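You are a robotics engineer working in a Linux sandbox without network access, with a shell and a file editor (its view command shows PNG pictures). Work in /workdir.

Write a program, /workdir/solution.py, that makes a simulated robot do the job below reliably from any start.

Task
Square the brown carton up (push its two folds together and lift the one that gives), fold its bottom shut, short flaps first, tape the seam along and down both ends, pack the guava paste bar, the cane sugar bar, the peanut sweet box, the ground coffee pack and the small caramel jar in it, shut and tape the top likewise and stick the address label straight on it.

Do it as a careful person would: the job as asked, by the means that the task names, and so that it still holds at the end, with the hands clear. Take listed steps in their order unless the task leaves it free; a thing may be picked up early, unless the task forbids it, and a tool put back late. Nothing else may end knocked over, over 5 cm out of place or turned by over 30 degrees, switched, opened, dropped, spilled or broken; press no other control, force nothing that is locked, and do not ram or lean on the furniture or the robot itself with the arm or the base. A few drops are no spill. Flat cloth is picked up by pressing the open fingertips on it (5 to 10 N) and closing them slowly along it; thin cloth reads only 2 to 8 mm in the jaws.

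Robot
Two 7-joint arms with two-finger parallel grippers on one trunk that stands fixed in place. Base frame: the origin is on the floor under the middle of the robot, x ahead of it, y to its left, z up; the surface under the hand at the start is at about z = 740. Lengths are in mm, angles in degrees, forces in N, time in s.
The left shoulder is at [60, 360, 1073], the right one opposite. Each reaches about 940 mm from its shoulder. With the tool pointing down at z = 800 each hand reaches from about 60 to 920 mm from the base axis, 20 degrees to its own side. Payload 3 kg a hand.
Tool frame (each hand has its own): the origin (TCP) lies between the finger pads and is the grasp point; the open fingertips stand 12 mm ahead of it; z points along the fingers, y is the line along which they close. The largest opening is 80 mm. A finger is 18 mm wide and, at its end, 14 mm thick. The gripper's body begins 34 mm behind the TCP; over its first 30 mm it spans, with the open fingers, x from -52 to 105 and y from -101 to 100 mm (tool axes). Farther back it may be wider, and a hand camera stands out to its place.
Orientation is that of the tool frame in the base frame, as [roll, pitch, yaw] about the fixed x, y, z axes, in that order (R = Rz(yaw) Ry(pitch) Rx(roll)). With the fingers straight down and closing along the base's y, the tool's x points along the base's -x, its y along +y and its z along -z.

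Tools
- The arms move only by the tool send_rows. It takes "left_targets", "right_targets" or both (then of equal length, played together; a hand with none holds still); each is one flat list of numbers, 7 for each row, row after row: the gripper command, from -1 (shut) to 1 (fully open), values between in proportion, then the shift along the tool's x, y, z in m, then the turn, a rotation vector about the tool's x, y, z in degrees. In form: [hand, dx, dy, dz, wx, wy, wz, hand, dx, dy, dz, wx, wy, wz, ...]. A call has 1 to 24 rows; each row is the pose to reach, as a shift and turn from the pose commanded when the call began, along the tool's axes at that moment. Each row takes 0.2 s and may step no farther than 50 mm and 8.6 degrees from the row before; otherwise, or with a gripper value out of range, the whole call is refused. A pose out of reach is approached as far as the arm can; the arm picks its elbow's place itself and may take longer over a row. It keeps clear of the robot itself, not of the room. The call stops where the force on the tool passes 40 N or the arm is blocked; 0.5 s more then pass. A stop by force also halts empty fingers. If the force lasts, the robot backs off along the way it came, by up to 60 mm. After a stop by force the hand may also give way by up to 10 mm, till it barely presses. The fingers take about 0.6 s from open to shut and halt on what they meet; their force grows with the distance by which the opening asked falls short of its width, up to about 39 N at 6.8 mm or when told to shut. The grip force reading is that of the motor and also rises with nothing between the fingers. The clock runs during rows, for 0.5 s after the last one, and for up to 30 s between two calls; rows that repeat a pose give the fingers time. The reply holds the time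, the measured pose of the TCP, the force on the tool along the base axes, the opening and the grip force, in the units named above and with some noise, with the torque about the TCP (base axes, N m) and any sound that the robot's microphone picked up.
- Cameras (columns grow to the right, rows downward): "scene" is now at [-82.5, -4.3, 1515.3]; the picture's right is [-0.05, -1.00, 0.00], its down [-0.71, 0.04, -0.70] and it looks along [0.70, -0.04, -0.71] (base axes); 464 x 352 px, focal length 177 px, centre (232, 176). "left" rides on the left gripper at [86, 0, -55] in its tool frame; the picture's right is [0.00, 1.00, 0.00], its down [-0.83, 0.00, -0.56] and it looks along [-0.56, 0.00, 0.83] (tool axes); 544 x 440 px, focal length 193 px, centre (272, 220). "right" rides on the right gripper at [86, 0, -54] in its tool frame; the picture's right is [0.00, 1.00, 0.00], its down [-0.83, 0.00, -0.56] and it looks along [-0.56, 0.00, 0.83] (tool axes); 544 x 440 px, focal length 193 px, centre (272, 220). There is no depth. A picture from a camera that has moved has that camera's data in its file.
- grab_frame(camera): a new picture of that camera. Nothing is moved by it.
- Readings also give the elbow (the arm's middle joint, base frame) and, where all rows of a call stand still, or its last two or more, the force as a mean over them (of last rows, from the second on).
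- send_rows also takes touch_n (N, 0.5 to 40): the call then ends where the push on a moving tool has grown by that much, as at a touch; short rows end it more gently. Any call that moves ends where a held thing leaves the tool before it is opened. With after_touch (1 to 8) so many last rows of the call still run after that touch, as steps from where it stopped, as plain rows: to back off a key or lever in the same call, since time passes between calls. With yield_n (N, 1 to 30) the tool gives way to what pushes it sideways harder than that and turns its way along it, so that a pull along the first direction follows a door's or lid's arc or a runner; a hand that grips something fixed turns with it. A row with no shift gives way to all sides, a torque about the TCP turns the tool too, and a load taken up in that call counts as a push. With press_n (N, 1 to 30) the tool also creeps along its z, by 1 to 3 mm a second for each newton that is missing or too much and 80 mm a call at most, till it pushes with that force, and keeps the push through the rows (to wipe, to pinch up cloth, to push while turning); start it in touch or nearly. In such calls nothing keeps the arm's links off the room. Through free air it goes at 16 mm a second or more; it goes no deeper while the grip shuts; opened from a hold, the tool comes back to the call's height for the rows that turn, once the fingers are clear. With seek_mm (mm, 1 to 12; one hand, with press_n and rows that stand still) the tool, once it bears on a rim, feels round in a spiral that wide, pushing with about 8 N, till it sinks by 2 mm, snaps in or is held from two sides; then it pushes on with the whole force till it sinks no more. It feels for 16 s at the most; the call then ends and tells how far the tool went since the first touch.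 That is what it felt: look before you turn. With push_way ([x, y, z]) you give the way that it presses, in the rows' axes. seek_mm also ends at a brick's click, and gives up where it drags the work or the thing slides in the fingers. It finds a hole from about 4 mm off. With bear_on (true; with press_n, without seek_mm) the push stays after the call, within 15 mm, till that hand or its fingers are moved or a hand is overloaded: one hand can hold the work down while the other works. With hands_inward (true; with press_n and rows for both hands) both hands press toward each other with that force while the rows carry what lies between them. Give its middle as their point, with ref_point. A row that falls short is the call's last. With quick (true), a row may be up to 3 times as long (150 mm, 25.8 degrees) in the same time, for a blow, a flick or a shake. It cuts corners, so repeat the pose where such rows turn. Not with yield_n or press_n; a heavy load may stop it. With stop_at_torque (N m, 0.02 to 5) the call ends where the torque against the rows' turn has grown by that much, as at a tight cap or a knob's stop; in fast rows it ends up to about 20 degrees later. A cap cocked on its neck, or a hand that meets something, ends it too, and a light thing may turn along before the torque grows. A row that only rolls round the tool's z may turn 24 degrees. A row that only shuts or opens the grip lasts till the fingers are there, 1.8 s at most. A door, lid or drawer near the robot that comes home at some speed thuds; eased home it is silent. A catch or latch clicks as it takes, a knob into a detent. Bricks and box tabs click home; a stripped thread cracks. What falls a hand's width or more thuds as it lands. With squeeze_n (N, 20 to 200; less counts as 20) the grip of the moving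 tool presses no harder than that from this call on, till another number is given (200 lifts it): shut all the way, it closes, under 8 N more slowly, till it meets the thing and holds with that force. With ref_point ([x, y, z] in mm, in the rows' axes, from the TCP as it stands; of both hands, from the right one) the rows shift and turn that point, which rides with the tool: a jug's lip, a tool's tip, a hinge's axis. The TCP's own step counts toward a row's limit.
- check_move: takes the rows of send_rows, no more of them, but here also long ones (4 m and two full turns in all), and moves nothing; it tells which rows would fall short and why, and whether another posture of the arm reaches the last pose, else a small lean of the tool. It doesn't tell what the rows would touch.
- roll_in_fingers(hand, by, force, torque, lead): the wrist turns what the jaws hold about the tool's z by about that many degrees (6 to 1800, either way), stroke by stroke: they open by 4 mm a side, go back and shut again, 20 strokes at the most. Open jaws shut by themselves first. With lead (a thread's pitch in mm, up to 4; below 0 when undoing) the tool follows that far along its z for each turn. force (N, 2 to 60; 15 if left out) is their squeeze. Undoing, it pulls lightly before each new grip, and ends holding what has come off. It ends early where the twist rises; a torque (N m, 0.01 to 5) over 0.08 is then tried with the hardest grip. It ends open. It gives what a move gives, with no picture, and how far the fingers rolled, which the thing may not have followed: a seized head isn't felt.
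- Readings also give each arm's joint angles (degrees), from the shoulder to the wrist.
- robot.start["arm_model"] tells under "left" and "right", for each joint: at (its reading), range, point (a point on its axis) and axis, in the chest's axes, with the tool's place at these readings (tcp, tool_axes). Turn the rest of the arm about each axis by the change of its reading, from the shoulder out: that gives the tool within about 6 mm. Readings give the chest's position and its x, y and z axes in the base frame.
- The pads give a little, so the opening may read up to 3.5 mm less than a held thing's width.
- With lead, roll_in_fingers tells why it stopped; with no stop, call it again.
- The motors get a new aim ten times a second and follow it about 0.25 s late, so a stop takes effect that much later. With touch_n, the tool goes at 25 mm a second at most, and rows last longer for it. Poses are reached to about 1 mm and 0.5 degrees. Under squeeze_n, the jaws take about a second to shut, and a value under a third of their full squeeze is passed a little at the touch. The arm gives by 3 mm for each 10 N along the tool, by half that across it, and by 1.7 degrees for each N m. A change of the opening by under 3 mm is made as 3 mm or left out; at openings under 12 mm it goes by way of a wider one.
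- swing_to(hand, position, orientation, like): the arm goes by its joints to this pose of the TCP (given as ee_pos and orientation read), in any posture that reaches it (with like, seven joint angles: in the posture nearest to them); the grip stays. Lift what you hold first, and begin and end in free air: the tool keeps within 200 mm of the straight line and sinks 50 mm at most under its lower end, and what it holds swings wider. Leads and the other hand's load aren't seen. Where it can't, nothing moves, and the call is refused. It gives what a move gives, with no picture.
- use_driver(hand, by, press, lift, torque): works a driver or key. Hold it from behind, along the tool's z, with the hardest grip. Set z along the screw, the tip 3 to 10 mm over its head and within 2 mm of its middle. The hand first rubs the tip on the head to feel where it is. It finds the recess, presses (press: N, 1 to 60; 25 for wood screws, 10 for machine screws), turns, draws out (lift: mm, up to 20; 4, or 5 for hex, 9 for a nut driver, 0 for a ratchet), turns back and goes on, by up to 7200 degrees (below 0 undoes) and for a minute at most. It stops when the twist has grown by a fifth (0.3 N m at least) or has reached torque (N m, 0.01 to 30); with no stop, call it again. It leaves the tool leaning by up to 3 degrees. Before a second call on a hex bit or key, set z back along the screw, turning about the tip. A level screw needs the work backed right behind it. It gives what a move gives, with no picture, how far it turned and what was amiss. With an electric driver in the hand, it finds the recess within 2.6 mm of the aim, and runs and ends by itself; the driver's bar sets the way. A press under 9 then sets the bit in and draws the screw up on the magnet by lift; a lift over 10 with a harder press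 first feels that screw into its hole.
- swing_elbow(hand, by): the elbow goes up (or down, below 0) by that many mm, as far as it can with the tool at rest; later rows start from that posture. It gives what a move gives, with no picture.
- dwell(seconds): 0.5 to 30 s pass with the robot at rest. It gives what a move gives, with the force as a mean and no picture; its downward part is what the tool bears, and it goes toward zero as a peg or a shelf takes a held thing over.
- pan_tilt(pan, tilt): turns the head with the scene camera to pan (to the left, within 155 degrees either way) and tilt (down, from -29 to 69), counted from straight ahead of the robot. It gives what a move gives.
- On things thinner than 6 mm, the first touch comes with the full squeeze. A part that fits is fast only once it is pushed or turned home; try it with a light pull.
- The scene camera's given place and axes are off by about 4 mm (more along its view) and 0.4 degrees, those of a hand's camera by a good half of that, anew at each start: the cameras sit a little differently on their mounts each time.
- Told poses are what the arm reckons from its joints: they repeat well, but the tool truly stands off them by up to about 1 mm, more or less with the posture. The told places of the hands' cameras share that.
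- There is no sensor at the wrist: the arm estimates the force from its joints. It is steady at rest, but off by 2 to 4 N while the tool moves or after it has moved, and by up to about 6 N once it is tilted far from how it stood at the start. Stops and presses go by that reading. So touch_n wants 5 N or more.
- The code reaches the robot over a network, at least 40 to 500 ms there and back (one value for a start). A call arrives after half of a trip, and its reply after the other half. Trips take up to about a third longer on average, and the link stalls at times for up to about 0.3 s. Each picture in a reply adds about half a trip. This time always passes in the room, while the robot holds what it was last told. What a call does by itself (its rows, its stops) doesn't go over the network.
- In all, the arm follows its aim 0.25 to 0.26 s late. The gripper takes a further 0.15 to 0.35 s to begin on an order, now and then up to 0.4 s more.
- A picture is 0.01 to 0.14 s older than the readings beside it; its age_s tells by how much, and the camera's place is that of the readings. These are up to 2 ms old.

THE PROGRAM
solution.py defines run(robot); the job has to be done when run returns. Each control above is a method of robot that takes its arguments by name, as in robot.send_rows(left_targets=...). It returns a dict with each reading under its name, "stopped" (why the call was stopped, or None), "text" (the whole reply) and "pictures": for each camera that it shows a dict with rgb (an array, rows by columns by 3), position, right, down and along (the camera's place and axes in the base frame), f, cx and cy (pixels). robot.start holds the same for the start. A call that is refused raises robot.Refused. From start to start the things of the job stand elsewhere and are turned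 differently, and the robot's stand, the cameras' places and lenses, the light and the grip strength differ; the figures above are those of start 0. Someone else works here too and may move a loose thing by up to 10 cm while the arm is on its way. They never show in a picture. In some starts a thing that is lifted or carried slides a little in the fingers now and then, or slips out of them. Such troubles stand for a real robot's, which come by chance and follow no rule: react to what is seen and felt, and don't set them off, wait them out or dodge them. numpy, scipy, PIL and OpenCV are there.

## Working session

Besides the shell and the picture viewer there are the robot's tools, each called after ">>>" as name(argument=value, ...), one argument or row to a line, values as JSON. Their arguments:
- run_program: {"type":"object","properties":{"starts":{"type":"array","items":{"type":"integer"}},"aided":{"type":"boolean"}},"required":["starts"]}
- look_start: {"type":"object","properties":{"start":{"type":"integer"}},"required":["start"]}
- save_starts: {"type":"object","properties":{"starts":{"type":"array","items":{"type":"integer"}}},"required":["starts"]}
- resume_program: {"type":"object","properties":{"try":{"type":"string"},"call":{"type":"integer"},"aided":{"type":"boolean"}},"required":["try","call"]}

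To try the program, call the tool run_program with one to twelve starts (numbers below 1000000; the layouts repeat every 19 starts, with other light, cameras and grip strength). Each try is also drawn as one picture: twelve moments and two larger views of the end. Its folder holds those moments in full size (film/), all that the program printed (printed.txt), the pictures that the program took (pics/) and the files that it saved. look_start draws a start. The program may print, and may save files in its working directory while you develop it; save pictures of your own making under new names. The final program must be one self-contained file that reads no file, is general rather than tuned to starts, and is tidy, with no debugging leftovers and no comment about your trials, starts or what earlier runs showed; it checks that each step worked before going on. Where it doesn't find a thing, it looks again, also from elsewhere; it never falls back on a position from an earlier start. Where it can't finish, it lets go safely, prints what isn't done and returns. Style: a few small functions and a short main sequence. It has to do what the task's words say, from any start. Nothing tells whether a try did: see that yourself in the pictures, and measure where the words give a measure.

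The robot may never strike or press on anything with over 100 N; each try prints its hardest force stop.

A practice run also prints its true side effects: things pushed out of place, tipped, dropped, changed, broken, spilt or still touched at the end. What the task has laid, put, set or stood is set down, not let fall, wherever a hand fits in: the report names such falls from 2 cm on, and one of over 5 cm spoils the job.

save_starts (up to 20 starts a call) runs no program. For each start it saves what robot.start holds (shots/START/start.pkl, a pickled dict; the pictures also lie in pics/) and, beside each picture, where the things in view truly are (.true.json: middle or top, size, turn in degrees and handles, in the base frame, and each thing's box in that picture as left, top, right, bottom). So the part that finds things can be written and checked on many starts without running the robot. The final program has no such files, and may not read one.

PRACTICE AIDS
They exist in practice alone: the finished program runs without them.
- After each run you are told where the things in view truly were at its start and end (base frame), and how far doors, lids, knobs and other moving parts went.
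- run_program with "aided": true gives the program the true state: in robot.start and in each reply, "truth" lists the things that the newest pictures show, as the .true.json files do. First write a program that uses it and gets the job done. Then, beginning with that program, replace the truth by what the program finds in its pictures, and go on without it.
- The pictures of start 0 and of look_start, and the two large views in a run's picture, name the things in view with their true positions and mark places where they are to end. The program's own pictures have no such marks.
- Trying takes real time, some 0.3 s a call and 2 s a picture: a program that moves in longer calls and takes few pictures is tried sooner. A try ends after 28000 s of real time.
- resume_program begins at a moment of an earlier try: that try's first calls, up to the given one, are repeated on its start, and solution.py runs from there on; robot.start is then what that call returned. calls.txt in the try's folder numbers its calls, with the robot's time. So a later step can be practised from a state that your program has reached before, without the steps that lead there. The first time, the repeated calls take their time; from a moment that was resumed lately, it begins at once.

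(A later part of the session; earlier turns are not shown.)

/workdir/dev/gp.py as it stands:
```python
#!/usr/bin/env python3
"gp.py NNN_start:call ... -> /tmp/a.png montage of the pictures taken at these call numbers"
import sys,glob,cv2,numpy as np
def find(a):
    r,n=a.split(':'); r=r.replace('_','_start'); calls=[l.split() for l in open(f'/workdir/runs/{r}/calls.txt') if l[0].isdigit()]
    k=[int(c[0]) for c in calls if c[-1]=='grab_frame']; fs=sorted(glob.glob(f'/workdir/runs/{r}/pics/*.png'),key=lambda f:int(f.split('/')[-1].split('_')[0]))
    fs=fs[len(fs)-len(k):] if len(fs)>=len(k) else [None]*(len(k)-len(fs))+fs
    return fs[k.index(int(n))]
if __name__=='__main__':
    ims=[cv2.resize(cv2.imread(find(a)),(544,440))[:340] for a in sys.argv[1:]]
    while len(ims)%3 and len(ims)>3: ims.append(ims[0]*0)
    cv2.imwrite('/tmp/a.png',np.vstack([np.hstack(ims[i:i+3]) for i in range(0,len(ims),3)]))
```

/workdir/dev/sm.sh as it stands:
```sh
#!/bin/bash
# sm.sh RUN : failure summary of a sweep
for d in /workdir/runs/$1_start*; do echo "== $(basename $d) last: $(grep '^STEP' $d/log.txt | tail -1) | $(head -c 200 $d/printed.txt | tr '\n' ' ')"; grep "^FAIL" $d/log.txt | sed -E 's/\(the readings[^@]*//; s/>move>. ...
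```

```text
truly, at the start (base frame, mm): guava paste bar middle [670.0, 318.0, 756.0], turned 95.0 degrees; brown carton inside top [665.0, 125.0, 828.0], turned -90.0 degrees; cane sugar bar middle [769.0, 333.0, 754.0], turned 143.0 degrees; peanut sweet box middle [866.0, 470.0, 757.0], turned 98.0 degrees; ground coffee pack middle [739.0, 458.0, 759.0], turned 68.0 degrees; small caramel jar middle [567.0, 366.0, 770.0], turned 1.0 degrees; address label middle [695.0, -435.0, 815.0], turned -90.0 degrees; brown carton back bottom flap middle [616.0, -45.0, 752.0], turned to 0.0 degrees (shut 90.0, open 0.0); brown carton back wall middle [710.0, -45.0, 752.0], turned to 178.0 degrees (shut 90.0, open 0.0); brown carton left bottom flap middle [620.0, 160.0, 749.0], turned to 0.0 degrees (shut 90.0, open 0.0); brown carton front bottom flap middle [616.0, 125.0, 742.0], turned to 0.0 degrees (shut 90.0, open 0.0); brown carton left wall middle [710.0, 160.0, 749.0], turned to 2.0 degrees (shut 90.0, open 0.0); brown carton back top flap middle [804.0, -45.0, 752.0], turned to 0.0 degrees (shut 90.0, open 0.0); red tape gun middle [724.0, -266.0, 769.0], turned 2.0 degrees
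truly, at the end (base frame, mm): brown carton middle [568.0, -63.0, 792.0], turned 135.0 degrees; address label middle [605.0, -27.0, 845.0], turned -135.0 degrees; label feeder middle [721.0, -435.0, 777.0], turned -90.0 degrees; red tape gun middle [723.0, -268.0, 769.0], turned 2.0 degrees; brown carton right top flap middle [572.0, 58.0, 839.0], turned to 89.9 degrees (shut 90.0, open 0.0); brown carton left top flap middle [681.0, -55.0, 839.0], turned to 89.9 degrees (shut 90.0, open 0.0); brown carton back top flap middle [655.0, 34.0, 843.0], turned to 90.1 degrees (shut 90.0, open 0.0); brown carton front top flap middle [598.0, -32.0, 843.0], turned to 90.1 degrees (shut 90.0, open 0.0); brown carton right wall middle [540.0, 87.0, 792.0], turned to 87.8 degrees (shut 90.0, open 0.0); brown carton left wall middle [713.0, -85.0, 792.0], turned to 87.8 degrees (shut 90.0, open 0.0); brown carton back wall middle [686.0, 65.0, 792.0], turned to 92.2 degrees (shut 90.0, open 0.0)
truly, parts that move: brown carton back bottom flap turns from 90 (shut) to 0 (open) degrees: 0 at the start, -90.2 to 90.3 on the way, 90 at the end; brown carton back wall turns from 90 (shut) to 0 (open) degrees: 178 at the start, 45 to 178 on the way, 92.2 at the end; brown carton left bottom flap turns from 90 (shut) to 0 (open) degrees: 0 at the start, 0 to 124.3 on the way, 89.7 at the end; brown carton front bottom flap turns from 90 (shut) to 0 (open) degrees: 0 at the start, -108 to 90.3 on the way, 90 at the end; brown carton left wall turns from 90 (shut) to 0 (open) degrees: 2 at the start, 2 to 135 on the way, 87.8 at the end; brown carton back top flap turns from 90 (shut) to 0 (open) degrees: 0 at the start, -109 to 90.3 on the way, 90.1 at the end; brown carton left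 top flap turns from 90 (shut) to 0 (open) degrees: 0 at the start, -99.4 to 127.3 on the way, 89.9 at the end; brown carton right bottom flap turns from 90 (shut) to 0 (open) degrees: -0 at the start, -0 to 124.3 on the way, 89.7 at the end

start 143: the program ran to its end; ended at 681 s after 323 calls; force stops 1, the hardest at 40 N; side effects: none; picture: runs/134_start143/film.png
truly, at the start (base frame, mm): guava paste bar middle [806.0, 346.0, 756.0], turned -155.0 degrees; brown carton inside top [665.0, 25.0, 828.0], turned -90.0 degrees; cane sugar bar middle [671.0, 233.0, 754.0], turned 81.0 degrees; peanut sweet box middle [859.0, 243.0, 757.0], turned 49.0 degrees; ground coffee pack middle [708.0, 439.0, 759.0], turned -9.0 degrees; small caramel jar middle [587.0, 319.0, 770.0], turned 78.0 degrees; address label middle [695.0, -535.0, 815.0], turned -90.0 degrees; brown carton back bottom flap middle [616.0, -145.0, 752.0], turned to 0.0 degrees (shut 90.0, open 0.0); brown carton back wall middle [710.0, -145.0, 752.0], turned to 178.0 degrees (shut 90.0, open 0.0); red tape gun middle [724.0, -366.0, 769.0], turned 2.0 degrees; brown carton back top flap middle [804.0, -145.0, 752.0], turned to 0.0 degrees (shut 90.0, open 0.0); brown carton front bottom flap middle [616.0, 25.0, 742.0], turned to 0.0 degrees (shut 90.0, open 0.0); brown carton left bottom flap middle [620.0, 60.0, 749.0], turned to 0.0 degrees (shut 90.0, open 0.0); brown carton left wall middle [710.0, 60.0, 749.0], turned to 2.0 degrees (shut 90.0, open 0.0); brown carton front top flap middle [804.0, 25.0, 742.0], turned to 0.0 degrees (shut 90.0, open 0.0); brown carton left top flap middle [800.0, 60.0, 749.0], turned to 0.0 degrees (shut 90.0, open 0.0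)
truly, at the end (base frame, mm): brown carton middle [682.0, 37.0, 876.0], turned 134.0 degrees; guava paste bar middle [806.0, 346.0, 756.0], turned -155.0 degrees; brown carton inside top [620.0, -24.0, 921.0], turned 134.0 degrees; cane sugar bar middle [600.0, 432.0, 754.0], turned 90.0 degrees; peanut sweet box middle [859.0, 243.0, 757.0], turned 49.0 degrees; ground coffee pack middle [708.0, 439.0, 759.0], turned -9.0 degrees; small caramel jar middle [587.0, 319.0, 770.0], turned 78.0 degrees; address label middle [695.0, -535.0, 815.0], turned -90.0 degrees; brown carton left bottom flap middle [673.0, -77.0, 924.0], turned to 88.4 degrees (shut 90.0, open 0.0); brown carton back bottom flap middle [578.0, -56.0, 953.0], turned to 52.8 degrees (shut 90.0, open 0.0); brown carton left wall middle [702.0, -109.0, 876.0], turned to 88.0 degrees (shut 90.0, open 0.0); brown carton back wall middle [553.0, -80.0, 876.0], turned to 92.0 degrees (shut 90.0, open 0.0); brown carton front bottom flap middle [664.0, 19.0, 962.0], turned to 35.5 degrees (shut 90.0, open 0.0); brown carton right bottom flap middle [562.0, 34.0, 924.0], turned to 88.8 degrees (shut 90.0, open 0.0); brown carton right wall middle [533.0, 66.0, 876.0], turned to 88.0 degrees (shut 90.0, open 0.0); brown carton left top flap middle [702.0, -109.0, 787.0], turned to -0.0 degrees (shut 90.0, open 0.0)
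truly, parts that move: brown carton back bottom flap turns from 90 (shut) to 0 (open) degrees: 0 at the start, -89.9 to 90.1 on the way, 52.8 at the end; brown carton back wall turns from 90 (shut) to 0 (open) degrees: 178 at the start, 45 to 178 on the way, 92 at the end; brown carton back top flap turns from 90 (shut) to 0 (open) degrees: 0 at the start, 0 to 1.8 on the way, 1.7 at the end; brown carton front bottom flap turns from 90 (shut) to 0 (open) degrees: 0 at the start, -109.5 to 89.9 on the way, 35.5 at the end; brown carton left bottom flap turns from 90 (shut) to 0 (open) degrees: 0 at the start, 0 to 127 on the way, 88.4 at the end; brown carton left wall turns from 90 (shut) to 0 (open) degrees: 2 at the start, 2 to 88.1 on the way, 88 at the end; brown carton front top flap turns from 90 (shut) to 0 (open) degrees: 0 at the start, -0.6 to 2.4 on the way, 1 at the end; brown carton left top flap turns from 90 (shut) to 0 (open) degrees: 0 at the start, 0 to 0 on the way, -0 at the end
Not done: tape the bottom; turn the carton over; s
```

```bash
cd /workdir/dev; ./sm.sh 134
```

```text
== 134_start132 last: STEP 23 clear the hands n=560 t=1061 | 
      1 FAIL 12 pack the guava paste bar something is in the way of the fingers @ pack>lift_goods>take>require
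      1 FAIL 14 pack the peanut sweet box it slipped out of the fingers @ pack
== 134_start133 last: STEP 23 clear the hands n=490 t=953 | 
== 134_start134 last: STEP 23 clear the hands n=478 t=1047 | 
      1 FAIL 8 turn the carton over it slipped out of the fingers @ turn_over>shift_carton>carry_between
== 134_start135 last: STEP 23 clear the hands n=505 t=1020 | 
== 134_start136 last: STEP 23 clear the hands n=535 t=1045 | 
      1 FAIL 13 pack the cane sugar bar it slipped out of the fingers @ pack>bring_into_the_open>carry
== 134_start137 last: STEP 7 tape the bottom n=369 t=723 | Not done: tape the bottom; turn the carton over; s 
      1 FAIL 7 tape the bottom the tape has not taken hold @ tape_shut>tape_far_end>require
      6 FAIL 7 tape the bottom Refused it found no way there; nothing moved @ tape_shut>tape_far_end>swing
      1 FAIL 7 tape the bottom it slipped out of the fingers @ tape_shut>tape_far_end
== 134_start138 last: STEP 21 press the label on n=952 t=1682 | Not done: press the label on; put the gun back 
      2 FAIL 14 pack the peanut sweet box something is in the way of the fingers @ pack>bring_into_the_open>lift_goods>take>require
      1 FAIL 14 pack the peanut sweet box it slipped out of the fingers @ pack>bring_into_the_open>shift
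      8 FAIL 21 press the label on the label does not lie straight on the carton @ press_label_on>require
== 134_start139 last: STEP 23 clear the hands n=484 t=1143 | 
== 134_start140 last: STEP 23 clear the hands n=587 t=1190 | 
      1 FAIL 7 tape the bottom Refused it found no way there; nothing moved @ tape_shut>tape_far_end>swing
== 134_start141 last: STEP 23 clear the hands n=689 t=1364 | 
      1 FAIL 2 square the carton up  7 (right hand):  40 N @ square_up>open_out
      4 FAIL 14 pack the peanut sweet box a pose was out of reach @ pack>bring_into_the_open>lift_goods>take
      1 FAIL 15 pack the ground coffee pack it slipped out of the fingers @ pack>bring_into_the_open>lift_goods>shift
      1 FAIL 20 lay the label on it  1 (right hand):  40 N @ place_label>take_label>grip
== 134_start142 last: STEP 23 clear the hands n=509 t=1026 | 
== 134_start143 last: STEP 7 tape the bottom n=305 t=640 | Not done: tape the bottom; turn the carton over; s 
      1 FAIL 2 square the carton up  5 (right hand):  40 N @ square_up>open_out
      1 FAIL 7 tape the bottom it slipped out of the fingers @ tape_shut>tape_far_end
      2 FAIL 7 tape the bottom Refused it found no way there; nothing moved @ tape_shut>lay_out_for_taping>find_gun>turn_gun_over>shift_gun>hold_gun>approach>approach>swing
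      1 FAIL 7 tape the bottom the fingers have missed @ tape_shut>lay_out_for_taping>find_gun>turn_gun_over>shift_gun>hold_gun>take
      4 FAIL 7 tape the bottom Refused it found no way there; nothing moved @ tape_shut>lay_out_for_taping>find_gun>turn_gun_over>shift_gun>hold_gun>approach>approach>swing
```

```bash
cd /workdir/dev; f=../runs/134_start137/log.txt; sed -n '/^STEP 7/,$p' $f | grep -v "measure_carton>\|PRINT\|bbf=.*lw=[0-9]* rbf=[0-9]*$\|FIT.*card" | cut -c1-200 | sed -n 1,62p
```

```text
STEP 7 tape the bottom n=95 t=198
  96 t202 lookouts>swing r[620 -330 1100] F[1 -1 2] w50.2 q[13 1 -10 113 0 66 3]
FIT 97 tape gun 0.86 628 -233 2 | err -3.0 3.8 -0.5 tilt 0
  98 t206 approach>swing r[614 -234 1006] F[2 -2 3] w50.2 q[-8 2 21 131 -7 32 17]
  99 t208 approach>approach r[615 -234 915] F[2 0 1] w40.2
FIT 100 tape gun 0.91 626 -236 2 | err -5.2 0.8 -0.1 tilt 0
FELT room tape g 12
  101 t209 hold_gun>take r[635 -236 829] F[4 0 2] w40.2
  102 t211 hold_gun>take r[646 -236 790] F[3 1 2] w40.2
  103 t214 take>grip r[646 -236 790] F[3 1 2] w21.8
  104 t216 lay_out_for_taping>shift_gun r[608 -227 790] F[3 1 -1] w21.8
  105 t218 shift_gun>grip r[608 -227 791] F[4 1 1] w39.8
  106 t219 lay_out_for_taping>shift_gun r[607 -227 940] F[2 0 1] w39.8
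  107 t222 tape_shut>swing l[659 203 1097] F[-1 1 1] w50.0 q[-4 7 18 109 2 56 -25]
  108 t227 approach>swing r[581 -222 976] F[3 1 2] w39.8 q[0 0 14 142 -36 18 -123]
  109 t228 approach>approach r[582 -222 886] F[2 1 1] w39.8
FIT 110 tape gun 0.93 598 -225 -10 | err 5.5 -1.2 -0.5 tilt 0
FELT room tape g 12
  111 t229 hold_gun>take r[630 -232 805] F[3 0 2] w39.8
  112 t232 hold_gun>take r[648 -234 768] F[2 1 3] w39.8
  113 t234 take>grip r[648 -234 768] F[3 2 1] w21.8
  114 t235 tape_shut>take_gun r[648 -234 798] F[3 1 -3] w21.8
  115 t237 tape_shut>take_gun r[648 -235 929] F[3 -1 -5] w21.8
  116 t241 tape_shut>tape_far_end r[781 -218 1085] F[5 3 0] w21.8
  117 t244 tape_far_end>swing r[896 -174 1050] F[1 2 1] w21.8 q[-22 69 55 54 31 53 -34]
  118 t246 tape_far_end>hold_down l[566 84 1002] F[-2 0 3] w80.0
  119 t248 tape_far_end>hold_down l[566 85 949] F[-2 0 8] w80.0
  120 t251 hold_down>press l[567 86 943] F[-6 5 27] w79.4
  121 t253 tape_shut>tape_far_end r[889 -170 946] F[4 2 1] w21.8
  122 t256 g>feel_wall r[860 -147 946] F[4 2 1] w21.8 stopped in row 12 (right hand): the force on the tool changed by as much as was asked; the commanded pose now lies on the row's line, as far along
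FELT feel_wall 130.2
  123 t258 tape_shut>tape_far_end r[862 -146 968] F[4 1 4] w21.8
FAIL 7 tape the bottom Failed the tape has not taken hold @ tape_shut>tape_far_end>require
  127 t261 let_go>withdraw r[823 -156 1079] F[2 2 0] w21.8
  128 t264 let_go>withdraw r[620 -329 1080] F[3 1 0] w21.8
  129 t265 let_go>carry r[620 -329 1080] F[3 1 0] w21.8
  130 t271 carry>swing r[648 -234 1200] F[4 2 -4] w21.8 q[14 -6 1 114 -14 49 -148]
  131 t272 let_go>carry r[648 -234 1080] F[2 0 -2] w21.8
  132 t276 let_go r[649 -235 799] F[3 1 -3] w21.8
  133 t277 let_go>lower r[648 -234 769] F[3 1 -1] w21.8
  134 t280 let_go>grip r[649 -234 769] F[2 1 2] w39.8
  135 t282 let_go r[648 -234 999] F[3 0 1] w39.8
  136 t286 park>swing r[620 -330 1100] F[1 -2 2] w39.8 q[11 1 -8 113 0 66 3]
  137 t287 let_go>grip l[568 85 942] F[-5 3 27] w79.8
  138 t289 let_go>withdraw l[530 102 1067] F[0 2 3] w80.0
  139 t293 let_go>withdraw l[619 331 1081] F[-2 -1 1] w80.0
  140 t294 park>swing l[620 330 1100] F[-1 1 2] w80.0 q[-5 1 8 113 0 66 3]
STEP 7 tape the bottom n=144 t=300
  145 t305 lookouts>swing r[621 -331 1100] F[1 -3 2] w39.8 q[9 1 -6 113 0 66 3]
FIT 146 tape gun 0.85 590 -222 -10 | err -4.0 3.0 -0.4 tilt 0
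  147 t309 tape_shut>swing l[660 238 1097] F[-2 2 2] w80.0 q[-8 6 19 111 2 55 -25]
  148 t313 approach>swing r[584 -221 976] F[3 1 1] w39.8 q[13 0 0 141 -36 18 -124]
  149 t314 approach>approach r[582 -221 886] F[3 1 0] w39.8
FIT 150 tape gun 0.94 600 -226 -10 | err 6.0 -0.5 -0.4 tilt 0
FELT room tape g 12
  151 t315 hold_gun>take r[632 -231 806] F[3 2 1] w39.8
  152 t318 hold_gun>take r[650 -235 768] F[6 0 2] w39.8
  153 t320 take>grip r[650 -236 768] F[3 1 4] w21.8
  154 t321 tape_shut>take_gun r[649 -235 798] F[4 1 -3] w21.8
  155 t323 tape_shut>take_gun r[648 -235 929] F[3 2 -2] w21.8
  156 t328 tape_shut>tape_far_end r[780 -186 1086] F[3 4 0] w21.8
  157 t328 tape_far_end>swing r[780 -186 1086] F[3 4 0] w21.8 q[-28 27 43 102 71 28 -108]
```

```bash
cd /workdir/dev; f=../runs/134_start140/log.txt; n=$(grep -n "^FAIL 7" $f | head -1 | cut -d: -f1); sed -n "$((n-13)),$((n))p" $f | cut -c1-200; echo; grep -h "tape_far_end>swing" ../runs/13[14]_*/log.txt | grep -v FAIL | cut -c1-110 | awk '{$1="";$2="";print}' | sort -k3,3 | head -50
```

```text
FELT room tape g -0
  141 t292 hold_gun>take r[683 -186 804] F[1 0 -2] w39.9
  142 t295 hold_gun>take r[701 -188 769] F[3 0 -1] w39.9
  143 t297 take>grip r[701 -188 769] F[2 0 1] w22.0
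  144 t298 tape_shut>take_gun r[700 -188 798] F[3 0 -6] w22.0
  145 t300 tape_shut>take_gun r[700 -190 929] F[2 0 -6] w22.0
  146 t304 tape_shut>tape_far_end r[780 -202 1085] F[1 -2 -7] w21.8
  147 t304 tape_far_end>swing r[780 -202 1085] F[1 -2 -7] w21.8 q[-42 34 60 104 57 22 -102]
  148 t306 swing>withdraw r[740 -210 1185] F[1 -1 -7] w21.8
  149 t309 swing>withdraw r[619 -330 1185] F[2 0 -6] w21.8
  150 t311 tape_far_end>swing r[593 -309 1154] F[0 -1 -5] w22.0 q[-30 -9 23 121 43 68 -53]
  151 t313 tape_far_end>swing r[620 -330 1100] F[0 0 -5] w22.0 q[-6 1 10 113 0 66 3]
  152 t313 tape_far_end>swing r[620 -330 1100] F[0 0 -5] w22.0 q[-6 1 10 113 0 66 3]
FAIL 7 tape the bottom Refused it found no way there; nothing moved @ tape_shut>tape_far_end>swing>go>call>call>f>call>_answer

  tape_far_end>swing r[888 -131 1050] F[-3 0 -5] w21.9 q[-21 69 58 57 29 48 -34]
  tape_far_end>swing r[907 -148 1051] F[-1 -3 -7] w22.0 q[-12 75 50 36 32 61 -31]
  tape_far_end>swing r[893 -150 1050] F[-2 0 -3] w21.9 q[-23 69 58 58 30 48 -34]
  tape_far_end>swing r[901 -159 1050] F[0 -2 -7] w22.0 q[-22 71 58 54 29 49 -32]
  tape_far_end>swing r[896 -174 1050] F[1 2 1] w21.8 q[-22 69 55 54 31 53 -34]
  tape_far_end>swing r[904 -174 1050] F[0 -1 -5] w21.8 q[-21 71 56 50 29 53 -33]
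  tape_far_end>swing r[780 -185 1085] F[2 1 -2] w21.8 q[-43 37 64 104 51 18 -98]
  tape_far_end>swing r[781 -185 1085] F[4 5 -1] w21.8 q[-31 28 47 102 68 26 -106]
  tape_far_end>swing r[885 -185 1050] F[-1 0 -6] w21.8 q[-29 67 60 64 30 46 -36]
  tape_far_end>swing r[780 -186 1086] F[3 4 0] w21.8 q[-28 27 43 102 71 28 -108]
  tape_far_end>swing r[781 -186 1085] F[4 4 1] w21.8 q[-34 30 52 103 66 24 -106]
  tape_far_end>swing r[781 -186 1086] F[2 2 -2] w21.8 q[-35 30 52 103 65 24 -105]
  tape_far_end>swing r[781 -187 1085] F[4 2 0] w21.8 q[-39 34 59 103 58 21 -102]
  tape_far_end>swing r[780 -202 1085] F[1 -2 -7] w21.8 q[-42 34 60 104 57 22 -102]
  tape_far_end>swing r[895 -226 1050] F[-1 -1 -7] w21.8 q[-27 68 54 56 33 55 -36]
  tape_far_end>swing r[894 -228 1050] F[-1 0 -5] w21.8 q[-28 67 55 58 33 53 -36]
  tape_far_end>swing r[882 -233 1050] F[0 0 -5] w22.0 q[-33 64 58 68 36 47 -38]
  tape_far_end>swing r[880 -241 1050] F[0 1 -4] w22.0 q[-34 64 58 69 36 47 -39]
  tape_far_end>swing r[882 -241 1051] F[1 -4 -2] w22.1 q[-33 65 57 65 34 51 -38]
  tape_far_end>swing r[876 -246 1050] F[-2 2 -8] w21.9 q[-36 62 59 73 37 43 -40]
  tape_far_end>swing r[896 -246 1049] F[-3 0 -5] w22.0 q[-29 68 54 56 33 56 -36]
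  tape_far_end>swing r[891 -250 1050] F[2 -2 -2] w21.8 q[-30 66 55 59 34 54 -36]
  tape_far_end>swing r[860 -251 1050] F[-3 3 -8] w21.9 q[-41 60 61 80 39 40 -42]
  tape_far_end>swing r[882 -253 1050] F[0 -5 -3] w22.0 q[-34 65 58 66 34 50 -38]
  tape_far_end>swing r[876 -254 1049] F[-3 -1 -6] w22.0 q[-36 63 58 70 36 48 -39]
  tape_far_end>swing r[862 -256 1050] F[-1 1 -7] w21.8 q[-40 61 60 77 38 44 -42]
  tape_far_end>swing r[868 -256 1050] F[-1 2 -4] w21.9 q[-39 62 60 75 36 44 -40]
  tape_far_end>swing r[889 -256 1050] F[2 1 -6] w21.8 q[-32 66 55 61 34 54 -38]
  tape_far_end>swing r[867 -257 1050] F[0 0 -4] w21.8 q[-38 62 59 74 36 46 -40]
  tape_far_end>swing r[888 -257 1051] F[-1 4 -3] w21.8 q[-32 66 56 61 34 54 -37]
  tape_far_end>swing r[858 -259 1050] F[1 2 -3] w21.8 q[-41 60 60 78 39 43 -42]
  tape_far_end>swing r[861 -259 1050] F[-2 2 -6] w21.8 q[-40 61 60 77 38 45 -41]
  tape_far_end>swing r[871 -259 1050] F[-3 -3 -2] w21.8 q[-39 63 60 74 36 44 -40]
  tape_far_end>swing r[882 -261 1050] F[0 3 -2] w21.8 q[-36 65 59 68 33 49 -38]
  tape_far_end>swing r[857 -262 1050] F[2 1 -2] w21.8 q[-41 60 60 78 38 44 -42]
  tape_far_end>swing r[867 -262 1050] F[-1 2 -4] w21.9 q[-39 61 59 75 37 45 -41]
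  tape_far_end>swing r[870 -264 1049] F[3 -2 -2] w21.8 q[-39 63 60 73 35 46 -39]
  tape_far_end>swing r[874 -265 1050] F[-1 3 -6] w21.8 q[-38 62 58 72 36 46 -40]
  tape_far_end>swing r[860 -266 1051] F[0 -2 -5] w22.0 q[-42 60 61 80 39 41 -42]
  tape_far_end>swing r[888 -266 1050] F[-2 -3 -2] w21.8 q[-35 66 58 65 32 49 -37]
  tape_far_end>swing r[854 -267 1051] F[0 -2 -4] w22.0 q[-43 60 61 81 39 41 -43]
  tape_far_end>swing r[880 -267 1050] F[-2 1 -2] w21.9 q[-37 63 58 70 36 47 -39]
  tape_far_end>swing r[882 -267 1050] F[0 -3 -5] w22.0 q[-36 65 58 68 34 49 -38]
  tape_far_end>swing r[872 -268 1051] F[0 0 -4] w21.8 q[-38 62 58 72 38 47 -41]
  tape_far_end>swing r[879 -268 1050] F[2 2 -2] w22.0 q[-37 63 58 70 36 48 -39]
  tape_far_end>swing r[880 -268 1049] F[0 2 -4] w21.9 q[-37 65 59 68 33 48 -38]
  tape_far_end>swing r[854 -270 1050] F[1 3 -3] w22.0 q[-43 60 61 80 39 42 -43]
  tape_far_end>swing r[855 -270 1050] F[-3 3 -4] w22.0 q[-43 60 61 80 39 42 -43]
  tape_far_end>swing r[874 -271 1051] F[1 -5 -3] w22.1 q[-39 62 59 74 37 45 -40]
  tape_far_end>swing r[876 -272 1051] F[-1 2 -2] w21.8 q[-38 63 58 71 36 48 -40]
```

```bash
cd /workdir/dev; f=../runs/134_start137/log.txt; grep "FIT.*card" $f | sed -n '6,11p' | cut -c1-170; grep -h "FELT feel" ../runs/13[14]_*/log.txt | paste - - 2>/dev/null | head -0; for d in ../runs/13[14]_*; do echo -n "$(grep -h 'FELT feel' $d/log.txt | awk '{printf "%s%s ", substr($2,6,1), $3}') | "; done; echo; grep -h "FIT.*tape gun" ../runs/13[14]_*/log.txt | awk '$4>0.88{printf "%s,%s ", $11,$12}' | cut -c1-900; ./gp.py 134_137:123 134_137:124 134_137:125
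```

```text
FIT 63 card 0.98 bottom up 624 45 -39.6 c86 flaps [-2 4 -53 -46] | true in [625 43 921] yaw 139.0 bw [558 -13 876] bbf=-44 fbf=-55 lw=85
FIT 76 card 0.99 bottom up 629 43 -38.1 c90 flaps [84 86 -54 -46] | true in [627 46 921] yaw 141.0 bw [570 -20 876] bbf=-44 fbf=-55 lbf=64 lw=89 rbf=63
FIT 94 card 0.99 bottom up 621 42 -38.1 c90 flaps [91 91 35 53] | true in [620 45 921] yaw 142.0 bw [565 -23 876] bbf=51 btf=2 fbf=35 lbf=87 lw=90 rbf=88
FIT 143 card 0.99 bottom up 631 74 -34.9 c90 flaps [91 36 46 50] | true in [620 45 921] yaw 142.0 bw [579 7 876] bbf=52 btf=1 fbf=46 ftf=1 lbf=87 lw=90 rbf=88
FIT 180 card 0.98 bottom up 631 74 -35.1 c90 flaps [91 35 47 50] | true in [620 45 921] yaw 142.0 bw [579 7 876] bbf=52 btf=1 fbf=46 ftf=1 lbf=87 lw=90 rbf=88
FIT 217 card 0.99 bottom up 632 74 -35.1 c90 flaps [91 37 47 50] | true in [620 45 921] yaw 142.0 bw [579 7 876] bbf=52 btf=1 fbf=46 ftf=1 lbf=87 lw=90 rbf=88
w135.9 t0.4 w132.9 t-2.6  | w144.1 t3.7 w144.5 t3.2  | w137.8 t2.3 w138.4 t2.9  | w135.7 t-3.0 w134.6 t-3.4  | w136.2 t-2.8 w137.0 t-1.1  | w141.7 t2.3 w141.9 t3.0  | w140.0 t2.0 w137.1 t-0.4  | w137.5 t1.8  | w134.3 t-0.6 w136.5 t2.0  | w134.7 t-1.9 w133.3 t-1.9  | w133.7 t-0.3 w135.4 t-0.1  | w145.2 t6.8 w145.2 t7.1  | w139.3 t-0.5 w138.0 t-1.7  | w137.8 t0.7 w138.0 t0.8  | w134.3 t-1.3 w133.2 t-1.8  | w134.3 t0.6 w138.9 t2.1  | w137.6 t-3.3 w135.0 t-3.9  | w130.2  | w138.6 t0.6 w139.1 t1.1  | w141.3 t2.5 w143.9 t6.4  | w140.9 t2.1 w141.2 t2.3  | w137.4 t0.9 w135.6 t0.1  | w140.1 t4.2 w136.6 t-0.3  |  | 
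0.5,-2.2 1.2,-2.0 -0.8,2.0 0.0,-1.0 2.5,1.8 0.0,-1.2 3.0,2.5 3.0,3.0 3.5,2.0 -3.0,-0.2 4.0,2.0 2.8,1.8 -2.5,0.2 2.0,2.0 4.0,1.0 3.5,0.8 5.0,1.5 -2.5,0.0 5.0,1.2 -3.2,-0.8 3.8,1.2 1.2,0.0 1.5,1.2 -2.0,-0.8 3.2,2.2 1.5,1.0 1.0,1.0 4.0,1.2 1.0,0.0 -1.0,-1.8 2.5,-1.0 3.2,-0.5 0.2,0.8 1.8,-1.5 1.8,-1.0 0.2,-1.0 -2.0,-1.2 4.8,-1.2 5.0,-0.8 5.0,0.0 2.0,0.0 -2.8,0.0 5.0,-0.5 2.8,-0.5 -3.8,0.0 5.0,0.0 1.2,-4.5 1.2,-4.8 -1.2,-3.0 -1.0,4.2 3.0,-3.8 1.0,1.8 2.5,-3.8 -1.5,-4.0 4.0,-2.8 3.0,-2.5 1.0,-2.8 -0.5,3.5 3.8,-5.0 9.2,-1.8 0.8,3.2 4.0,-1.5 -1.2,2.8 2.0,-1.0 2.0,-0.8 0.0,1.5 1.0,2.2 0.0,-0.8 -2.2,3.2 1.5,-1.2 -0.8,3.2 2.0,0.2 1.8,0.8 1.2,0.2 1.8,0.0 1.2,2.0 1.8,-1.8 2.0,-3.0 3.5,-3.0 2.8,-1.8 0.8,1.0 2.0,-2.5 0.0,1.5 2.8,-3.2 2.8,-2.2 3.5,0.2 3.0,1.0 2.2,0.8 -5.5,0.8 5.0,1.0 -6.0,0.0 4.2,1.0 -9.0,1.0 -7.2,-0.5 5.0,0.2 4.5,-1.5 1.2,3.0 2.0,4.0 0.0,3.5 1.2,-3.0 2.0,3.5 2.0,-0.5 2.2,3.2 1.0,3.2 3.Traceback (most recent call last):
  File "/workdir/dev/./gp.py", line 10, in <module>
    ims=[cv2.resize(cv2.imread(find(a)),(544,440))[:340] for a in sys.argv[1:]]
                               ~~~~^^^
  File "/workdir/dev/./gp.py", line 8, in find
    return fs[k.index(int(n))]
              ~~~~~~~^^^^^^^^
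ValueError: 123 is not in list
```

View /tmp/a.png

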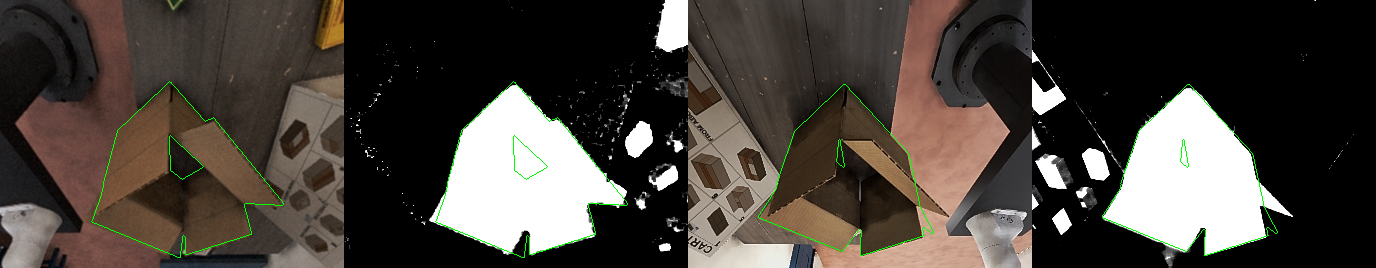

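```bash
cd /workdir/dev; ls; ls p; wc -l p/*
```

```text
bld.py
bx.sh
col.py
cst.py
dbg.py
e1.py
e10.py
e11.py
e12.py
e13.py
e14.py
e15.py
e16.py
e2.py
e3.py
e4.py
e5.py
e6.py
e7.py
e8.py
e8tape.py
e9.py
ed.py
ev.py
f1.sh
fake.py
fl.py
fp.py
geo.py
gp.py
kin.py
last.sh
lay.json
ld.py
lg.sh
lib0.py
log.txt
mk.sh
mklay.py
mont.py
p
p_106
p_109
p_117
p_119
p_128
p_131
p_134
pk.py
plan.py
ps.py
sh.sh
show.sh
slips.py
sm.sh
sq.py
t1.py
t10.py
t11.py
t12.py
t13.py
t2.py
t20.py
t21.py
t22.py
t23.py
t24.py
t25.py
t26.py
t27.py
t28.py
t29.py
t3.py
t30.py
t31.py
t32.py
t4.py
t40.py
t41.py
t42.py
t5.py
t6.py
t7.py
t8.py
t9.py
tail.py
tails.py
tc.py
th.py
th2.py
tp.py
tr.sh
unf.py
vis.py
vis2.py
vis3.py
vis4.py
vt1.py
vt2.py
x.py
x1.py
x_drop.py
x_lab.py
x_lab0.py
x_sw.py
xp.py
a_core.py
b_shapes.py
c_see.py
d_bench.py
e_square.py
f_flaps.py
g_tape.py
h_flip.py
i_pack.py
j_label.py
k_main.py
  292 p/a_core.py
  150 p/b_shapes.py
  142 p/c_see.py
  140 p/d_bench.py
  152 p/e_square.py
  104 p/f_flaps.py
  253 p/g_tape.py
   79 p/h_flip.py
  107 p/i_pack.py
   80 p/j_label.py
   64 p/k_main.py
 1563 total
```

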